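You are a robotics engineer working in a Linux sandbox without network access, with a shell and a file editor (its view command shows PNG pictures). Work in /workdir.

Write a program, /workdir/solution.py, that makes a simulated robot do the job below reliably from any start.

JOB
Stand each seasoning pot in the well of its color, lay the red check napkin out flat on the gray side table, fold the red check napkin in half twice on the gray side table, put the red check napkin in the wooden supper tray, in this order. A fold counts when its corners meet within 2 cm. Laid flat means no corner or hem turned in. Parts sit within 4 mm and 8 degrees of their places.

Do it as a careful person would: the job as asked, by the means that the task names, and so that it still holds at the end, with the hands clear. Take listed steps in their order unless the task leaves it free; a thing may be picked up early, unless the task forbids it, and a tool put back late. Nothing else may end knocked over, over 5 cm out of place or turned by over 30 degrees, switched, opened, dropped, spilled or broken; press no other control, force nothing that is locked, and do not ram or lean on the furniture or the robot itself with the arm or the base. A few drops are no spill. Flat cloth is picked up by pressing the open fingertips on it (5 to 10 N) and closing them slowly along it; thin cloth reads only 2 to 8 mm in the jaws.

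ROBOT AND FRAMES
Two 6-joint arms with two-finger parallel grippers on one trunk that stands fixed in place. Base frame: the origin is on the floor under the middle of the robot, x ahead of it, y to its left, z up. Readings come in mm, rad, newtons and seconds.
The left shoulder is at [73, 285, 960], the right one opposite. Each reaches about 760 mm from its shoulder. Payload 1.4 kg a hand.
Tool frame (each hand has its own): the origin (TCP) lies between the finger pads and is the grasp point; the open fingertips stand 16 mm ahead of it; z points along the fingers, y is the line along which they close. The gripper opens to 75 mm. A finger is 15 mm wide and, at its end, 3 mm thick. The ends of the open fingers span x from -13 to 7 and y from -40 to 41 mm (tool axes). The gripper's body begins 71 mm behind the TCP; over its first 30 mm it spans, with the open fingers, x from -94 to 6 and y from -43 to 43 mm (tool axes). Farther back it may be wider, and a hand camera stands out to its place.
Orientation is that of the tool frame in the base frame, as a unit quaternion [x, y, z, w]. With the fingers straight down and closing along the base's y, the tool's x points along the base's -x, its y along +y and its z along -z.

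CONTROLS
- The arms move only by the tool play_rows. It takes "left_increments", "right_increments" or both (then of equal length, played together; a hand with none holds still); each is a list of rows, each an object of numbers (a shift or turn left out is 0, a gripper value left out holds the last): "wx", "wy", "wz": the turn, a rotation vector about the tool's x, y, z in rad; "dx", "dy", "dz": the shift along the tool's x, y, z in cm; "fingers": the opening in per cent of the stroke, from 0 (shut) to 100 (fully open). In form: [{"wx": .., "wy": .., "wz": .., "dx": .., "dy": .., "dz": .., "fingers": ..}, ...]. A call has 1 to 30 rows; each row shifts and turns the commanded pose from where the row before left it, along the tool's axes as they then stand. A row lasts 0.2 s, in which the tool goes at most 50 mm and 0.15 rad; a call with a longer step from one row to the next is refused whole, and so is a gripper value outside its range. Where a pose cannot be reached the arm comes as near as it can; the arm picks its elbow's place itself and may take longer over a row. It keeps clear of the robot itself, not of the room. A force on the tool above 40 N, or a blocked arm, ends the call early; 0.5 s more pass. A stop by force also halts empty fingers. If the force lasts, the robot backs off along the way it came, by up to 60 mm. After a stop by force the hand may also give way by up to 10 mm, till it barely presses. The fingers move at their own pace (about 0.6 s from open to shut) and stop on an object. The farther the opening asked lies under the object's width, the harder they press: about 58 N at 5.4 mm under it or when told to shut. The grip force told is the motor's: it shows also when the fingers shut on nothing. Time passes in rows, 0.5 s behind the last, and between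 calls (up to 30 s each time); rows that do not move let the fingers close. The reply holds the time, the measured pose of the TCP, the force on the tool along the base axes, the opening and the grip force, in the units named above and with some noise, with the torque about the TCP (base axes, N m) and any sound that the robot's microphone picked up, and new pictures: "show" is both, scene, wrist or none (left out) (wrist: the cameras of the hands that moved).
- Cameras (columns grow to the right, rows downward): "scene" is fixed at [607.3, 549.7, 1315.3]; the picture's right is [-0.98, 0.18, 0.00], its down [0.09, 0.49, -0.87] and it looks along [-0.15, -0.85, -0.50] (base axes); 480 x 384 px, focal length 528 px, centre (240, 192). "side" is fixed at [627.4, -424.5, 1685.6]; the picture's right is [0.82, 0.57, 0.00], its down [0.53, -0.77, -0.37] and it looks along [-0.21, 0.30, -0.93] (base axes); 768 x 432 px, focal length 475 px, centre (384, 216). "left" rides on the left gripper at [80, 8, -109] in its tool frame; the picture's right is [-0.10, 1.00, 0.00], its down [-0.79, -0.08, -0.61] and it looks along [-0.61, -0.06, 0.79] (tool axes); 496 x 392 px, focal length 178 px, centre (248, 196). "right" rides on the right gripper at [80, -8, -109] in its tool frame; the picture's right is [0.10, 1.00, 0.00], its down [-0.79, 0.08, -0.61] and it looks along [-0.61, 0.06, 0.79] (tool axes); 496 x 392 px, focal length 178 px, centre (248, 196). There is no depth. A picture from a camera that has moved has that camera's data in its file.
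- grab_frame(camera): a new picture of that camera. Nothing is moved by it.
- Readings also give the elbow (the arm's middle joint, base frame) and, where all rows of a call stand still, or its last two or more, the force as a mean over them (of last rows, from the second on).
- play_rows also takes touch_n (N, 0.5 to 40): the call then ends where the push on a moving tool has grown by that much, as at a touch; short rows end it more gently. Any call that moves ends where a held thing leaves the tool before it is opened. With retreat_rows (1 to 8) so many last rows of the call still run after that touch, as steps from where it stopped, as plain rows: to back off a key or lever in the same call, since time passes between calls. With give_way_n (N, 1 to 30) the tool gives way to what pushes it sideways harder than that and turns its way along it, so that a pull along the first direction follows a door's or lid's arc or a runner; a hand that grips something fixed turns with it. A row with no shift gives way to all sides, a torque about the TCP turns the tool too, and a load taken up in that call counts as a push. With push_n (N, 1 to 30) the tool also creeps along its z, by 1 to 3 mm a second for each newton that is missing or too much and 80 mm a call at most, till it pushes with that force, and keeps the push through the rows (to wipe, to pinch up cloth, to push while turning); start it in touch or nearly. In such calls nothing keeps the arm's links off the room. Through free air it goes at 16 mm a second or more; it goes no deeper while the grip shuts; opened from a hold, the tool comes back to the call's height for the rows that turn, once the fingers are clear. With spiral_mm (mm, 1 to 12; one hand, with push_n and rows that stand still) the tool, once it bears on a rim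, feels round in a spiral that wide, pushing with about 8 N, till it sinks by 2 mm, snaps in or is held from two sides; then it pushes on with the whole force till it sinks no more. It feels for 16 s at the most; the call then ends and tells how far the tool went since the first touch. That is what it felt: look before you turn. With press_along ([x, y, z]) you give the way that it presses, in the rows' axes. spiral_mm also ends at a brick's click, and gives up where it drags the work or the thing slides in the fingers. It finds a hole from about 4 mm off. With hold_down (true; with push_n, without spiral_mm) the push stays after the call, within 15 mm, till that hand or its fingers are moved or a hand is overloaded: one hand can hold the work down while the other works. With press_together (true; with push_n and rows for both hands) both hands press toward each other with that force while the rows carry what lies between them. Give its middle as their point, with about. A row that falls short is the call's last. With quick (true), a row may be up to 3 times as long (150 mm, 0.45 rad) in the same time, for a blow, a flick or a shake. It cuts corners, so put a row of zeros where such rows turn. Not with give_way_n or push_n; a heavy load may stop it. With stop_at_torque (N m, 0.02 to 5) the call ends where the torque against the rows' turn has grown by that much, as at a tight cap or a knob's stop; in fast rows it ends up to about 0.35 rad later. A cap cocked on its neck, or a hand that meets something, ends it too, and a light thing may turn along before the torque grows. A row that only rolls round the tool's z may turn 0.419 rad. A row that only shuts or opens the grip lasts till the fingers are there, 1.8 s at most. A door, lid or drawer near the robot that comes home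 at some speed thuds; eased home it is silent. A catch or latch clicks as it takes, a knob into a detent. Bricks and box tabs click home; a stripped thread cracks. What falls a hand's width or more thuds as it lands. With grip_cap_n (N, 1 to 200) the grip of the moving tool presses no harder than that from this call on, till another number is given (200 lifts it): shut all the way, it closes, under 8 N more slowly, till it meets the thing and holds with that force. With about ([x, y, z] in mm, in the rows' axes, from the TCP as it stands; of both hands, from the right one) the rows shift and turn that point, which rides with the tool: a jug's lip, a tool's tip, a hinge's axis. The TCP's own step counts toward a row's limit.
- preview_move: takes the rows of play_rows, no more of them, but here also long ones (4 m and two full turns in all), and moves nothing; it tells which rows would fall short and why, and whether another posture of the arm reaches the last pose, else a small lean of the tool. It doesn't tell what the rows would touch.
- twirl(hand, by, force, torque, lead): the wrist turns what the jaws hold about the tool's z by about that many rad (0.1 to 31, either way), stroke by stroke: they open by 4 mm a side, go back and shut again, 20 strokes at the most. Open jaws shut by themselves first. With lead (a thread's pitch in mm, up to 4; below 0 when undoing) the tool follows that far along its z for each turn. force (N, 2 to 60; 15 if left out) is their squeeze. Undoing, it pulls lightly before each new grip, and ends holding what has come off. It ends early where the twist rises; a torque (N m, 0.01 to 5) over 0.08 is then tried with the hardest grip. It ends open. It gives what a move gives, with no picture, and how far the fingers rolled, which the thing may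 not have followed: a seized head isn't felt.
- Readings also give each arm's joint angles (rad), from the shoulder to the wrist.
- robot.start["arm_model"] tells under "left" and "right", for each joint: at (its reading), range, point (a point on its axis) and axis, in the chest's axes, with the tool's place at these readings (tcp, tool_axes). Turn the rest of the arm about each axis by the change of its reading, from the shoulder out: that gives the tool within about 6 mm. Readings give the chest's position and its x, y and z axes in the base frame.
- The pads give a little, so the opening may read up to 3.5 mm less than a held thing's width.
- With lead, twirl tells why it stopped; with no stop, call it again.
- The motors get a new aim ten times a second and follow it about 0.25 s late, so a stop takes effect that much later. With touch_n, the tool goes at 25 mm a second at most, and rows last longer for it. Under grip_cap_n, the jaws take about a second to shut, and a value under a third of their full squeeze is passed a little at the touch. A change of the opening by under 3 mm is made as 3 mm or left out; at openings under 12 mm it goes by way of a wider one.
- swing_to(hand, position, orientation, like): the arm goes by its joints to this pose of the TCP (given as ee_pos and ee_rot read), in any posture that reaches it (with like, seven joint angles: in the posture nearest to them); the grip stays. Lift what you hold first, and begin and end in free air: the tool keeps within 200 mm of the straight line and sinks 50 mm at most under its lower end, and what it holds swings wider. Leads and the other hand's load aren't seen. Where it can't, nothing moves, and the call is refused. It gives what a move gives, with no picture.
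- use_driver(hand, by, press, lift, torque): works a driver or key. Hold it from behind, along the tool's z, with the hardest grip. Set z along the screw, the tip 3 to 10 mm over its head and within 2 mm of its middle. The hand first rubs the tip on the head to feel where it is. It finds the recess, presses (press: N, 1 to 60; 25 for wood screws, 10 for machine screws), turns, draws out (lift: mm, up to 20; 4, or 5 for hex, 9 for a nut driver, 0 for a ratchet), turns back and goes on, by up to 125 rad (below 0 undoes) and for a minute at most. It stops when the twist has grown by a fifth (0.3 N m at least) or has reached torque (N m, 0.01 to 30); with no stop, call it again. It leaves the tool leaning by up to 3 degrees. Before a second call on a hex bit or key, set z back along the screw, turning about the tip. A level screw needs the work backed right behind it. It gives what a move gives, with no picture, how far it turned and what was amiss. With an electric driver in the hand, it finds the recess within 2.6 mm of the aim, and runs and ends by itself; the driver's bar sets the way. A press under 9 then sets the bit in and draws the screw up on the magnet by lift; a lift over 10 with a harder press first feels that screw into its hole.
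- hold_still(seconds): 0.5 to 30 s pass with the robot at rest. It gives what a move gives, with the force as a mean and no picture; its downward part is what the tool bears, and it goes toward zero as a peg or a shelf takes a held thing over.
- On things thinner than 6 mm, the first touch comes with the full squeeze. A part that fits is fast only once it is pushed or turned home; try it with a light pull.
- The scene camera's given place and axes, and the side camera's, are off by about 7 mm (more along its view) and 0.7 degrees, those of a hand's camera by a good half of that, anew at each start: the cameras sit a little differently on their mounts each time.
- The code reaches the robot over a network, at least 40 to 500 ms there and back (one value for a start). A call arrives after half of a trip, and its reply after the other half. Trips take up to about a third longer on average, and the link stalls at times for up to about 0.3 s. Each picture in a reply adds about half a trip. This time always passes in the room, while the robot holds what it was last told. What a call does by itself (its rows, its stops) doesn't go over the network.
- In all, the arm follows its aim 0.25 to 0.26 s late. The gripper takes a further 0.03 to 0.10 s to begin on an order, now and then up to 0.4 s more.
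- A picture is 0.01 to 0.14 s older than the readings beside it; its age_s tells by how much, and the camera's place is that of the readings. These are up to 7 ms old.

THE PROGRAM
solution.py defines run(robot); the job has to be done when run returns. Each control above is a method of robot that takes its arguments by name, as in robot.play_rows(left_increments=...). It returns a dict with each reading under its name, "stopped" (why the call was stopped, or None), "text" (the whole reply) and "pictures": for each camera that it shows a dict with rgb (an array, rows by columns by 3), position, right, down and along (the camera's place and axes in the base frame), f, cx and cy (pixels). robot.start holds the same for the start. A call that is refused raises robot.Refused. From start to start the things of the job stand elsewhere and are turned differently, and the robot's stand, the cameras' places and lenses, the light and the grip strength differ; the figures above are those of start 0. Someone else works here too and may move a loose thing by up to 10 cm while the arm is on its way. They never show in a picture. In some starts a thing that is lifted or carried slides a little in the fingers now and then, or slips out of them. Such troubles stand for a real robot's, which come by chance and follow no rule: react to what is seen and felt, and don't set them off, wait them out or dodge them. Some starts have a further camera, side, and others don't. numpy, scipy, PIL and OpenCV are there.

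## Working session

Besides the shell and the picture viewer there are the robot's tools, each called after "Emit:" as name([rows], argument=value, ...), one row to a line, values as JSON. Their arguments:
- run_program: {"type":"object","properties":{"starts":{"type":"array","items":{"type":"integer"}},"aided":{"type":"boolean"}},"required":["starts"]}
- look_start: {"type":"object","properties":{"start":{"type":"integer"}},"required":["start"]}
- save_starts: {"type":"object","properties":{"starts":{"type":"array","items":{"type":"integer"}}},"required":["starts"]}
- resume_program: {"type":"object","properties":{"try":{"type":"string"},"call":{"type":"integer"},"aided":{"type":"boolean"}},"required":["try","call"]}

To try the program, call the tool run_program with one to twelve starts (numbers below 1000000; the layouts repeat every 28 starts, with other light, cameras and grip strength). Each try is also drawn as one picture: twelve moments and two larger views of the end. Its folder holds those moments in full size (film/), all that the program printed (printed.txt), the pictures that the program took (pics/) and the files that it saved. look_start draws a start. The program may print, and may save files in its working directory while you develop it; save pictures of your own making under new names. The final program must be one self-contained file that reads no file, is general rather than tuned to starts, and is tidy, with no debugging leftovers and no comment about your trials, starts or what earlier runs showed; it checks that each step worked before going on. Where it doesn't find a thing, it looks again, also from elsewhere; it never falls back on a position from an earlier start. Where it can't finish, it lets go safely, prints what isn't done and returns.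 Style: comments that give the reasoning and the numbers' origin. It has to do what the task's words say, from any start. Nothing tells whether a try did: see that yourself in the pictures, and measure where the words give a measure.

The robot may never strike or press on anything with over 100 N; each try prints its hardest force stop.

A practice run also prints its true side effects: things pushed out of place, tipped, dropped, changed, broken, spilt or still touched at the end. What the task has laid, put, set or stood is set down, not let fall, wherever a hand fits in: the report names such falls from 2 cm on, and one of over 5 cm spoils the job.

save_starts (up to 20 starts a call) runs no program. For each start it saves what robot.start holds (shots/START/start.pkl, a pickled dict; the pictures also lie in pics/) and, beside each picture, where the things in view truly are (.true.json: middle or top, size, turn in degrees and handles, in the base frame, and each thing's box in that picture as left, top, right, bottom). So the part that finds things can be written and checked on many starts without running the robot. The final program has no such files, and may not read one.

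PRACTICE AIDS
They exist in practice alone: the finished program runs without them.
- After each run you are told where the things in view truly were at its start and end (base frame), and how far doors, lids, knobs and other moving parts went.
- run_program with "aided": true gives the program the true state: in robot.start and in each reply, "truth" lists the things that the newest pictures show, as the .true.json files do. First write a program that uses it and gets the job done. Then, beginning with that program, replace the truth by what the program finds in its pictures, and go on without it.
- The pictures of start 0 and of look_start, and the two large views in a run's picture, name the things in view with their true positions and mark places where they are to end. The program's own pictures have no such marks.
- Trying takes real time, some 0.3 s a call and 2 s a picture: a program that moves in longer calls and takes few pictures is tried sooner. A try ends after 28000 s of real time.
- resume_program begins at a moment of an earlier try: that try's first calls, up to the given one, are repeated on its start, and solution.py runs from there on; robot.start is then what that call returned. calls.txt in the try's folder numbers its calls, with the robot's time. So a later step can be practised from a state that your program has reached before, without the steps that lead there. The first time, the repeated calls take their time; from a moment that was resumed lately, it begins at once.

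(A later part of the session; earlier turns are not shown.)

```bash
cd /workdir; wc -l src/*; cat src/70_clothmoves.py src/72_scoop.py
```

```text
   195 src/10_geometry.py
   101 src/20_view.py
   232 src/30_calib.py
   245 src/40_rig.py
   167 src/50_potsight.py
   185 src/55_pots.py
   231 src/60_clothsight.py
   305 src/70_clothmoves.py
   203 src/72_scoop.py
   370 src/75_spread.py
   133 src/80_fold.py
    82 src/85_napkin.py
  2449 total


# ------------------------------------------------------------- handling cloth
TABLE_FRONT = -258.0      # in the room's frame, as are all places below
TIP = np.array([6.0, 0, 16])   # the end of the fingers' edge that touches first when the hand leans
CLOTH_Z = TABLE_Z + 3
# The orientations a hand may take, as heading, lean and tilt in the frame of the cloth it holds.
# The ridge that a pinch raises runs along that frame's x at the headings 0 and 180.
ANGLE_GRID = np.mgrid[-180:180:15, 4:69:8, -45:46:15].reshape(3, -1).T
TURNS = np.array([aim(heading, lean) @ rot_x(np.radians(tilt)) for heading, lean, tilt in ANGLE_GRID])
HOVER = 80.0   # over the cloth, where a hand is clear of any heap
PINCH_OPENING = 44.0
BARRED = 1e4   # the cost of what cannot be done


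def degrees_between(A, B):
    """The angles between all orientations of one stack and all of another."""
    return np.degrees(np.arccos(np.clip((A.reshape(-1, 9) @ B.reshape(-1, 9).T - 1) / 2, -1, 1)))


def tip(rig, hand):
    p, R = rig.tool(hand)
    return p + R @ TIP


def tip_pose(point, R):
    return point - R @ TIP, R


class Station:
    """A point on the way of one or both hands: where their fingertips are, how the cloth between
    the fingers is turned, and how much it matters that they don't twist it. The hands in `strokes` bear
    on the table, and need room along a straight stroke from there: upwards for a pinch, which takes
    both fingertips, or sideways for smoothing, which takes the one that goes ahead."""

    def __init__(self, tips, frame, care=1.0, strokes=()):
        self.tips, self.frame, self.care, self.strokes = tips, frame, care, dict(strokes)

    def choices(self, rig, hand, opening, margin):
        """The orientations that the arm reaches and that have room, their costs, and the arm's balls."""
        stroke, across = self.strokes.get(hand, np.zeros(3)), TURNS[:, :, 1] @ self.frame.T
        if stroke[2]:
            k = np.flatnonzero((ANGLE_GRID[:, 2] == 0) & (ANGLE_GRID[:, 1] > 10))
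        else:
            k, opening = np.flatnonzero((across @ stroke) * across[:, 2] < 1), 25
        points = [self.tips[hand] + s * self.strokes[hand] for s in (1, 0.5) if hand in self.strokes] + [self.tips[hand]]
        for point in points:
            p, R = tip_pose(point, self.frame @ TURNS[k])
            q = posture(hand, p - rig.cal.shift(hand, R), R)[0] - rig.cal.joint_error(hand, HOME_JOINTS)
            slack = np.minimum(q - JOINT_MIN, JOINT_MAX - q).min(1)
            reached = slack > 0.06 + margin / 150
            k, slack = k[reached], slack[reached]
        poses = [tip_pose(point, self.frame @ TURNS[k]) for point in points]
        gap = np.min([np.minimum(rig.clearance(hand, pose, opening), over_work(rig, hand_points(hand, pose, opening)))
                      for pose in poses], 0)
        twist, _, tilt = np.degrees(np.arcsin(TURNS[k, :, 1].T.clip(-1, 1)))
        lean = (ANGLE_GRID[k, 1] - 12) / 30
        cost = self.care * ((twist / 20) ** 2 + (tilt / 35) ** 2) + lean ** 2 + 5 * ramp(slack, 0.35, 0.08) + 4 * ramp(gap, 16, 4)
        balls = np.concatenate([arm_balls(hand, pose) for pose in poses[::-1]], -2)
        return poses[0][1][gap > 4], cost[gap > 4], balls[gap > 4]


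def over_work(rig, points):
    """The least gap between a hand's points and the tray's walls or, but for the fingers, the table."""
    u, v, z = np.moveaxis(within(rig.cal.tray, points), -1, 0)
    outside = np.maximum(abs(u) - TRAY_HALF[0], abs(v) - TRAY_HALF[1])
    inside = np.minimum(BAY_HALF[0] - abs(u - BAY[0]), BAY_HALF[1] - abs(v))
    over_table = np.maximum(z - CLOTH_Z, TABLE_FRONT - u)[..., FINGER_POINTS:]
    return np.minimum(np.max([outside, inside, z - TRAY_RIM_Z], 0).min(-1), over_table.min(-1))


def plan_way(rig, stations, opening, held=False, margin=0):
    """The cost and each hand's poses at all stations; None if there is no such way.
    With `held`, the way goes on from the hands' present orientations.

    Each hand's cheapest chain of orientations is found by dynamic programming. The hands take
    turns at it, each keeping clear of the other's last chain."""
    choices = {}
    for i in np.argsort([not station.strokes for station in stations], kind="stable"):
        for hand in stations[i].tips:
            choices[hand, i] = stations[i].choices(rig, hand, opening, margin)
            if not len(choices[hand, i][0]):
                return None
    hands, chosen, costs = list(stations[-1].tips), {}, {}
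    for hand in hands * len(hands):
        total, before, faced, back = np.zeros(1), rig.goal(hand)[1][None] if held else None, None, {}
        for i in [i for i, station in enumerate(stations) if hand in station.tips]:
            R, cost, balls = choices[hand, i]
            other = OTHER[hand], i
            if other in choices:
                # At first the other hand is only known to need room round its fingertips.
                theirs = choices[other][2]
                gap = gap_between(balls, theirs[chosen[other]] if other in chosen else theirs[0, :1] + [0, 0, 30, 15]) - margin
                cost = cost + 2 * ramp(gap, 15, 0) + np.maximum(-gap, 0) + BARRED * (gap < -6)
            turn = np.zeros((1, len(R))) if before is None else degrees_between(before, R)
            # A hand that is turned by half a turn looks as good as before, but it has wrung the cloth.
            facing = R[:, :, 1] @ stations[i].frame[:, 1] > 0
            wrung = before is not None and facing != (faced if back else before[:, :, 1] @ stations[i].frame[:, 1] > 0)[:, None]
            ways = total[:, None] + (turn / 25) ** 2 + BARRED * (turn > 55) + 500 * stations[i].care * wrung
            back[i], total, before, faced = ways.argmin(0), ways.min(0) + cost, R, facing
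        k, costs[hand] = total.argmin(), total.min()
        for i in reversed(back):
            chosen[hand, i], k = k, back[i][k]
    if max(costs.values()) > BARRED:
        return None
    return sum(costs.values()), [{hand: tip_pose(point, choices[hand, i][0][chosen[hand, i]])
                                  for hand, point in station.tips.items()} for i, station in enumerate(stations)]


def taking(tips, frame, care):
    """The stations for pinching these points, one hand after the other. The hand that holds already may lean aside."""
    stations, holding = [], {}
    for hand, point in tips.items():
        stations.append(Station({**holding, hand: point}, frame, 2 * care, {hand: HOVER * UP}))
        holding[hand] = point + 10 * UP
    return stations


def paths(way):
    return {hand: [poses[hand] for poses in way] for hand in way[0]}


def held_way(rig, stations, opening):
    """A way on from here for what the hands hold, which the robot itself agrees with; or None."""
    for margin in (0, 12, 24):
        plan = plan_way(rig, stations, opening, True, margin)
        if plan and rig.allows(paths(plan[1])):
            return plan[1]
    return None


def follow(rig, way, step=20):
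    """Go through these poses. If the cloth slips from one hand, the other still has to set it down."""
    while way:
        stopped = rig.move(paths(way), step=step)
        if not stopped:
            return
        if "left the tool" not in stopped:
            raise Trouble(stopped)
        far = [sum(np.linalg.norm(rig.tool(hand)[0] - poses[hand][0]) for hand in poses) for poses in way]
        way = way[min(np.argmin(far) + 1, len(way) - 1):]


def press_way(hand, point, R):
    """Leaning fingers skid outwards under a push straight down; a push that leans back as much doesn't."""
    out = outward(hand, point)
    return unit(-UP - sum(d * np.tan(share * np.arcsin(R[:, 2] @ d)) for d, share in ((out, 0.8), (np.cross(UP, out), 0.4))))


def press_cloth(rig, hands, rows, newtons, **options):
    """Play the same rows with these hands while they press on the table. Returns why they stopped early, or None."""
    turns = [rig.tool(hand)[1] for hand in hands]
    ways = [press_way(hand, tip(rig, hand), R) for hand, R in zip(hands, turns)]
    return rig.play({hand: rows for hand in hands}, push_n=-newtons * np.mean(ways, 0)[2],
                    press_along=unit(sum(way @ R for way, R in zip(ways, turns))).tolist(), **options)


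def holds_cloth(rig, hand):
    return 0.4 < rig.opening(hand) < 15   # empty fingers read 0, one thickness about 1


def touch(rig, hand, point, R, opening, newtons):
    """From above, press the open fingertips on this point of the cloth."""
    way = press_way(hand, point, R)
    near = tip_pose(point + 5 * way / way[2], R)
    rig.go({hand: [(near[0] + 25 * UP, R)]}, opening=opening)
    rig.go({hand: [near]}, step=12)
    rig.settle(hand, near, 1.5)
    press_cloth(rig, [hand], [{}] * 5, newtons)
    # The soft wrist comes to rest askew, and a finger that bears harder would drag the cloth from under the other.
    tilts = []
    for _ in range(4):
        now = rig.tool(hand)[1]
        tilt = now[2, 1] - R[2, 1]
        tilts.append(np.degrees(tilt))
        if abs(tilt) < np.radians(0.25):
            break
        turn = -tilt * np.cross(now[:, 1], UP) @ now
        press_cloth(rig, [hand], [dict(zip(("wx", "wy", "wz"), turn.clip(-0.08, 0.08))), {}], newtons, about=TIP.tolist())
    LOG('   pressed', hand, within(rig.room, point)[:2], ANGLES(R), tip(rig, hand) - point, 'tilts', np.array(tilts), rig.reading[hand + '_moment'])


def shut(rig, hands, stride, newtons=None, still=0):
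    """Shut the fingers by `stride` mm a row, pressing on the table if `newtons` is given. With `still`, the finger on that
    side of the tool's y stays in its place. Cloth that buckles may pass for a thing that has left them, which ends the call."""
    for _ in range(4):
        start = min(max(rig.opening(hand) for hand in hands), 75)
        count = 1 + int(start / stride)
        rows = [{"fingers": mm / 0.75, "dy": still * start / count / 20} for mm in np.linspace(start, 0, count + 1)[1:]]
        if not (press_cloth(rig, hands, rows, newtons) if newtons else rig.play({hand: rows for hand in hands})):
            return


def pinch(rig, hand, point, R, inward):
    """Press the fingertips on the cloth, shut them and lift a little. True if they hold it.
    The second attempt is firmer, and is made `inward` of the first."""
    for again in (0, 1):
        touch(rig, hand, point + again * inward, R, PINCH_OPENING + 6 * again, 6 + 3 * again)
        shut(rig, [hand], 12, 6 + 3 * again)
        rig.move({hand: [tip_pose(tip(rig, hand) + 8 * UP, R)]}, step=10)
        LOG('   pinched', tip(rig, hand) - point, 'w', rig.opening(hand), 't', rig.reading['t'])
        if holds_cloth(rig, hand):
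            return True
    return False


def take(rig, way, sight=None, inward=np.zeros(3)):
    """Pinch the cloth as planned by `taking`. With the `sight` that the plan rests on, each hand first looks
    from close by where its point really is. Returns the points taken; if one hand fails, both
    let go, and it returns None."""
    hands = list(way[-1])
    turns = {hand: poses[hand][1] for hand, poses in zip(hands, way)}
    points = {hand: poses[hand][0] + poses[hand][1] @ TIP for hand, poses in zip(hands, way)}
    for hand in hands[::-1] if sight else ():
        rig.travel(hand, tip_pose(points[hand] + HOVER * UP, turns[hand]), opening=PINCH_OPENING)
        shift, misfit = sight.shift_in(rig.look(hand), points[hand])
        LOG('   close', hand, shift[:2], round(misfit, 2))
        if misfit < 0.2:   # flat cloth matches to 0.05; what stands up does not match at all
            points[hand] = points[hand] + shift
        if hand != hands[0]:
            rig.park(hand)
    for i, hand in enumerate(hands):
        if i:
            follow(rig, [{hands[0]: tip_pose(points[hands[0]] + 10 * UP, way[1][hands[0]][1])}])
        rig.travel(hand, tip_pose(points[hand] + HOVER * UP, turns[hand]), opening=PINCH_OPENING)
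        if not (rig.allows({hand: [tip_pose(points[hand], turns[hand])]}) and pinch(rig, hand, points[hand], turns[hand], inward)):
            let_go(rig, hands[i::-1])
            return None
    return points


def let_go(rig, hands, opening=36):
    rig.grip({hand: opening for hand in hands})
    withdraw(rig, hands, 65)


def unpinch(rig, hand, stroke):
    """Press, ease the grip and slide along `stroke`, which draws the pinch's ridge flat."""
    press_cloth(rig, [hand], [{}] * 4, 5)
    slide = dict(zip(("dx", "dy", "dz"), stroke @ rig.tool(hand)[1] / 120))
    press_cloth(rig, [hand], [{"fingers": 14 / 0.75}] + 12 * [slide], 4)


def withdraw(rig, hands, opening=None):
    """Draw the fingers back along themselves, and up. On the way up they may open further, to shed cloth that clings."""
    for hand in hands:
        p, R = rig.tool(hand)
        wide = max(opening or 0, rig.opening(hand))
        ways = [[(first, R), (at(first - back * outward(hand, p), max(first[2], 835)), R)]
                for first in (p - 25 * R[:, 2] + 10 * UP, p + 30 * UP) for back in (0, 25, 60, -25)]
        way = max(ways, key=lambda way: min(min(rig.slack(hand, pose), rig.clearance(hand, pose, wide) / 30, 0.1) for pose in way))
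        rig.go({hand: way[:1]}, step=20)
        rig.go({hand: way[1:]}, step=15, opening=opening and min(wide, 75))


def footprint(rig, sight):
    """Points of the table that have cloth on them. What stands up also hides the table behind it,
    but another piece of table in each view."""
    solid = np.all([(part.reddish > 0) | (part.seen < 1) for part in [sight] + sight.parts], 0)
    return on_table(rig, sight.xy[solid & (sight.cloth > 0)])


def ahead(rig):
    return rot_z(rig.room[2])[:, 0]


def on_table(rig, points):
    return points[within(rig.room, np.c_[points, 0 * points[:, 0]])[:, 0] > TABLE_FRONT + 22]


def slide_way(rig, pins, centre, turn, goal):
    """The plan for sliding the napkin by these points, so that `centre` comes to `goal` and it turns by so many degrees."""
    line = bearing(pins["left"] - pins["right"])
    stations = [Station({hand: p + 70 * UP for hand, p in pins.items()}, rot_z(np.radians(line)), 0.5)]
    for s in np.linspace(0, 1, 5 + int(abs(turn) / 30)):
        tips = {hand: centre + s * (goal - centre) + rot_z(np.radians(s * turn)) @ (p - centre) for hand, p in pins.items()}
        stray = max([0] + [TABLE_FRONT + 24 - within(rig.room, p)[0] for p in tips.values() if s])
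        stations.append(Station({hand: p + stray * ahead(rig) for hand, p in tips.items()}, rot_z(np.radians(line + s * turn)), 0.5))
    return plan_way(rig, stations, 10)


def slide(rig, way):
    """The cloth clings to two shut fingertips, and its layers to each other, better than to the table."""
    depth, (above, *way) = {}, way
    for hand, (p, R) in way[0].items():
        rig.travel(hand, above[hand], opening=0)
        rig.go({hand: [(p + 8 * UP, R)]}, step=12)
        rig.settle(hand, (p + 8 * UP, R), 1.5)
        press_cloth(rig, [hand], [{}] * 6, 4)
        depth[hand] = max(CLOTH_Z - tip(rig, hand)[2] + 5, 6.5)   # the arm's give makes a steady push of this
        rig.move({hand: [(p + 15 * UP, R)]}, step=10)
    LOG('   slide', [(within(rig.room, p + R @ TIP)[:2].round().tolist(), ANGLES(R)) for p, R in way[0].values()], depth)
    follow(rig, [{hand: (p - depth[hand] * UP, R) for hand, (p, R) in poses.items()} for poses in way], step=8)
    # The soft arms lag behind under the table's friction.
    for _ in range(2):
        follow(rig, [{hand: (rig.goal(hand)[0] + at(p - rig.tool(hand)[0], 0), R) for hand, (p, R) in way[-1].items()}], step=5)
    LOG('   lag', [(way[-1][hand][0] - rig.tool(hand)[0]) for hand in SIDE])
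    withdraw(rig, SIDE)
    return True


def cheapest(plans):
    plans = [plan for plan in plans if plan]
    LOG('   plans', [round(plan[0]) for plan in plans])
    return min(plans, key=lambda plan: plan[0])[1] if plans else None


# ------------------------------------------------- taking a hem by its faces
# A pinch leaves a ridge and a curled corner. But a hem that has been slid over the table's edge
# can be taken by its faces, and stays as smooth as it was.
OVERHANG = 18.0          # a longer end droops too steeply
INSET = 22.0              # of the fingers from the corners
SCOOP_OPENING = 73.0
COMB = 36.0              # the hem is 20 mm deep in the fingers, and has to come out at their tips
NEAREST_EDGE = 212.0      # base x. The robot keeps the open fingers that far from its trunk, and 2 mm more per degree of tilt.


def abreast(rig, points, tilt, care, combs=False):
    """A station for a hem that runs along the table's edge, with the fingers tilted towards the robot."""
    return Station(points, rot_z(rig.room[2]) @ rot_y(np.radians(tilt)) @ rot_z(np.pi / 2), care,
                   {hand: 0.8 * COMB * ahead(rig) for hand in points if combs})


def carrying(rig, origins, way, exact=False):
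    """Stations along a way of (x, height, tilt), which counts from each hand's origin on the table. The tilt matters most down there."""
    return [abreast(rig, {hand: at(p, CLOTH_Z + z) + x * ahead(rig) for hand, p in origins.items()}, tilt,
                    2 + (18 if exact else 4) * ramp(z, 60, 20), exact and z < 8) for x, z, tilt in way]


def on_line(rig, points, x):
    return {hand: place(rig.room, [x, within(rig.room, p)[1], CLOTH_Z]) for hand, p in points.items()}


def comb_out(rig):
    """Let go of a hem that stands up in the fingers. They comb it forward as they leave, or it might fall back."""
    rig.grip({hand: 14 for hand in SIDE})
    for far in (COMB, 0.75 * COMB, 0.5 * COMB):
        poses = {hand: (rig.goal(hand)[0] + far * ahead(rig) + 8 * UP, rig.goal(hand)[1]) for hand in SIDE}
        if all(rig.slack(hand, pose) > 0 and rig.clearance(hand, pose, 14) > 0 for hand, pose in poses.items()):
            follow(rig, [poses], step=7)
            LOG('   combed', far)
            break
    withdraw(rig, SIDE, 65)


class Scoop:
    """A way of getting under these edges: with the fingers at this tilt, which `push` the end back before they shut."""

    def __init__(self, rig, edges, tilt, push, onward):
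        self.rig, self.edges, self.tilt, self.push = rig, edges, tilt, push
        # The outer fingertip goes under the drooping end, as far as the inner one can stay over the table.
        self.low = -min(30, 0.88 * SCOOP_OPENING * np.sin(np.radians(-tilt)))
        self.last = 21 + push - max(tilt + 28, 0) / 4
        ends = [abreast(rig, {hand: self.point(hand, *end) for hand in SIDE}, tilt, 3000) for end in ((-4, self.low), (17 + push, 3, 0))]
        self.cost, self.way = plan_way(rig, ends + onward(rig, edges, push), 40) or (BARRED, None)

    def point(self, hand, x, z, opening=SCOOP_OPENING):
        """The point between the fingertips when the outer one is at this x and z from the cloth's edge."""
        tilt = np.radians(-self.tilt)
        return self.edges[hand] + rot_z(self.rig.room[2]) @ [x + opening / 2 * np.cos(tilt), 0, z + opening / 2 * np.sin(tilt)]

    def pose(self, hand, *place):
        return tip_pose(self.point(hand, *place), self.way[0][hand][1])

    def descent(self, hand):
        return [self.pose(hand, *place) for place in ((-5, 30), (-7, 8), (-7, max(self.low, -8)), (3, self.low))]

    def ascent(self, hand, face):
        """Up the table's `face`, and only then in. The end clings to the finger, and would be turned under if that came in low."""
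        return [self.pose(hand, min(face - gap, most), max(z, self.low))
                for gap, most, z in ((5, 14, self.low), (4, 14, -10), (3, 18, 2))] + [self.pose(hand, self.last, 5)]


class Sheet:
    """The upper layer of the open or once folded napkin, when it lies lengthwise to the robot."""

    def __init__(self, rig, sight):
        self.sight, self.patch = sight, sight.patches[0]
        (self.middle, self.left), (_, self.ahead) = self.patch.frame(90), self.patch.frame(0)
        self.half_width = self.patch.steps_across(self.left) / 2 + 1
        self.insets = dict.fromkeys(SIDE, INSET)
        # Lines of junctions may be lost at either end. On the table the near end shows how far the cloth goes on.
        # Over the edge it droops out of sight, and is taken to overhang as it should, or more if nothing is lost at the far end.
        steps = self.patch.steps_across(self.ahead)
        (first, way), (last, _) = (self.patch.around(self.middle + sign * steps / 2 * self.ahead) for sign in (-1, 1))
        way, inside = self.ahead @ way, within(rig.room, at(first, 0))[0] - TABLE_FRONT
        beyond = sight.reach(first, -way) if inside > 25 else inside + OVERHANG + 10 * (sight.reach(last, way) < 21)
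        lost = np.clip(round(beyond / CHECK - 1), 0, max(CHECKS - 2 - steps, 0))
        self.middle = self.middle + (CHECKS / 2 - steps / 2 - 1 - lost) * self.ahead

    def abreast(self, depth):
        """A point for each hand, this deep in from the near end."""
        return {hand: at(self.patch.around(self.middle + (depth / CHECK - CHECKS / 2) * self.ahead
                                           + sign * (self.half_width - self.insets[hand] / CHECK) * self.left)[0], CLOTH_Z)
                for hand, sign in SIDE.items()}


class Scooping:
    """Taking the end of a `piece` of napkin with both hands, or first sliding it to where that can be done.
    The piece tells its points by `abreast`, the stations that follow by `onward`, and goes on by `carry`."""

    def __init__(self, rig, piece, least=0.0):
        self.rig, self.piece, self.edges = rig, piece, piece.abreast(0)
        self.least = least   # what the left hand has to read when it holds the end
        self.sliding = self.scooping = None
        # Where the end has to lie. A table that is close to the trunk leaves room for little overhang.
        self.x = max(TABLE_FRONT - OVERHANG, NEAREST_EDGE - rig.room[0])

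    def plan_scoop(self, edges, ask=False):
        """The steepest scoop that has room, or None. From close by, the robot can be asked about its trunk."""
        rig = self.rig
        for tilt, push in ((-36, 0), (-28, 0), (-25, 0), (-21, 0), (-21, 10), (-15, 12), (-12, 20), (-5, 20)):
            if min(p[0] for p in edges.values()) > NEAREST_EDGE - 2 * tilt - 14 - 8 * ask:
                scoop = Scoop(rig, edges, tilt, push, self.piece.onward)
                if scoop.cost < 400 and (not ask or rig.allows({hand: scoop.descent(hand) for hand in SIDE}, 1.5)):
                    scoop.cost += 3 * (max(tilt + 28, 0) + push)
                    return scoop
        return None

    def pins(self, depths):
        """Points at one of these depths behind the edges by which the napkin can be slid, or None."""
        sight, chord = self.piece.sight, unit(self.edges["left"] - self.edges["right"])
        inner, pins = cv2.erode(sight.cloth, disc(13)), {}
        for hand, sign in SIDE.items():
            points = [self.piece.abreast(depth)[hand] - sign * more * chord for depth in depths for more in (0, 15, 30)]
            pins[hand] = next((p for p in points if sight.read(inner, p[None])[0] > 0.5 and len(on_table(self.rig, p[None, :2]))), None)
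        return None if any(pin is None for pin in pins.values()) else pins

    def plan_return(self):
        """The way that draws the end back onto the table, which also straightens it. Cloth can be pulled, but not pushed."""
        middle = sum(self.edges.values()) / 2
        pins = filter(None, (self.pins(depths) for depths in ((240, 200, 160, 120, 80), (160, 120, 80))))
        return cheapest(slide_way(self.rig, points, middle, 0, middle + 45 * ahead(self.rig)) for points in pins)

    def plan(self):
        """Plan the next step, and return its cost."""
        rig, edges = self.rig, self.edges
        short = [within(rig.room, p)[0] - self.x for p in edges.values()]
        if -10 < min(short) and max(short) < 7:
            self.scooping = self.plan_scoop(edges)
            if self.scooping:
                return self.scooping.cost / 3
        if min(short) < 12:   # so short a slide would only take up the slack
            self.sliding = self.plan_return()
            return 140 if self.sliding else BARRED
        chord, pins, best = edges["left"] - edges["right"], self.pins((60, 80, 45)), BARRED
        width, turn = np.linalg.norm(chord), wrap(bearing(ahead(rig)) + 90 - bearing(chord))
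        if abs(turn) > 55 or not pins:
            return BARRED
        for y in (313, 335, 352) if width > 180 else (300, 340, 380):
            goals = {hand: place(rig.room, [self.x, y + sign * width / 2, CLOTH_Z]) for hand, sign in SIDE.items()}
            sliding = slide_way(rig, pins, sum(edges.values()) / 2, turn, sum(goals.values()) / 2)
            scooping = sliding and self.plan_scoop(goals)
            cost = sliding[0] + scooping.cost + 0.7 * abs(y - 313) if scooping else BARRED
            if cost < best:
                best, self.sliding = cost, sliding[1]
        return best / 3 + 80 + 0.6 * abs(turn) if self.sliding else BARRED

    def scoop(self):
        """Pass the outer fingers under the overhanging end, lift it on them and shut. True if both hands hold it."""
        rig, edges, error = self.rig, {}, {}
        for hand, edge in self.edges.items():
            rig.travel(hand, self.scooping.pose(hand, -2, 50), opening=SCOOP_OPENING)
            shift, misfit = self.piece.sight.shift_in(rig.look(hand), edge + 45 * ahead(rig))
            LOG('   close', hand, shift[:2], round(misfit, 2))
            # The slanting view misjudges the shift along the edge.
            edges[hand] = edge + (misfit < 0.25) * (shift @ ahead(rig)) * ahead(rig)
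        scoop = self.scooping = self.plan_scoop(edges, ask=True)
        if not scoop:
            LOG('OP noroom')
            return False
        LOG('   tilt', scoop.tilt, scoop.push, round(scoop.cost))
        rig.go({hand: scoop.descent(hand) for hand in SIDE}, step=10)
        for hand in SIDE:
            rig.settle(hand, scoop.descent(hand)[-1], 1.2)
            error[hand] = rig.goal(hand)[0] - scoop.descent(hand)[-1][0]
        DEBUG_SYM(rig, 'low')
        # What the close look found is the hand's own error, and holds for the table's edge as well.
        rig.move({hand: [(p + error[hand], R) for p, R in scoop.ascent(hand, TABLE_FRONT - within(rig.room, edge)[0])]
                  for hand, edge in self.edges.items()}, step=5)
        if any(np.linalg.norm(rig.goal(hand)[0] - error[hand] - rig.tool(hand)[0]) > 8 for hand in SIDE):
            LOG('OP caught')
            return False   # a finger has caught on the table's edge
        for opening in (45, 25, 10, 0):
            poses = {hand: scoop.pose(hand, scoop.last, 5, opening) for hand in SIDE}
            rig.move({hand: [(p + error[hand], R)] for hand, (p, R) in poses.items()}, step=5, opening=opening)
        shut(rig, SIDE, 5)
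        DEBUG_SYM(rig, 'shut')
        return all(holds_cloth(rig, hand) for hand in SIDE) and rig.opening("left") > self.least

    def run(self):
        """False if the end could not be taken."""
        rig = self.rig
        LOG('OP', 'scoop' + type(self.piece).__name__ if self.scooping else 'slide', [within(rig.room, p)[:2].round().tolist() for p in self.edges.values()], self.scooping and (round(self.scooping.cost), (self.scooping.tilt, self.scooping.push), [ANGLES(R) for p, R in self.scooping.way[0].values()]))
        if not self.scooping:
            return slide(rig, self.sliding)
        way = self.scoop() and held_way(rig, self.piece.onward(rig, {hand: tip(rig, hand) for hand in SIDE}, self.scooping.push), 20)
        if not way:
            LOG('OP undo')
            let_go(rig, SIDE, max(30, rig.opening("left")))
            rig.park_both()
            way = self.plan_return()
            if way:
                slide(rig, way)
            return False
        self.piece.carry(rig, way)
        comb_out(rig)
        return True
```

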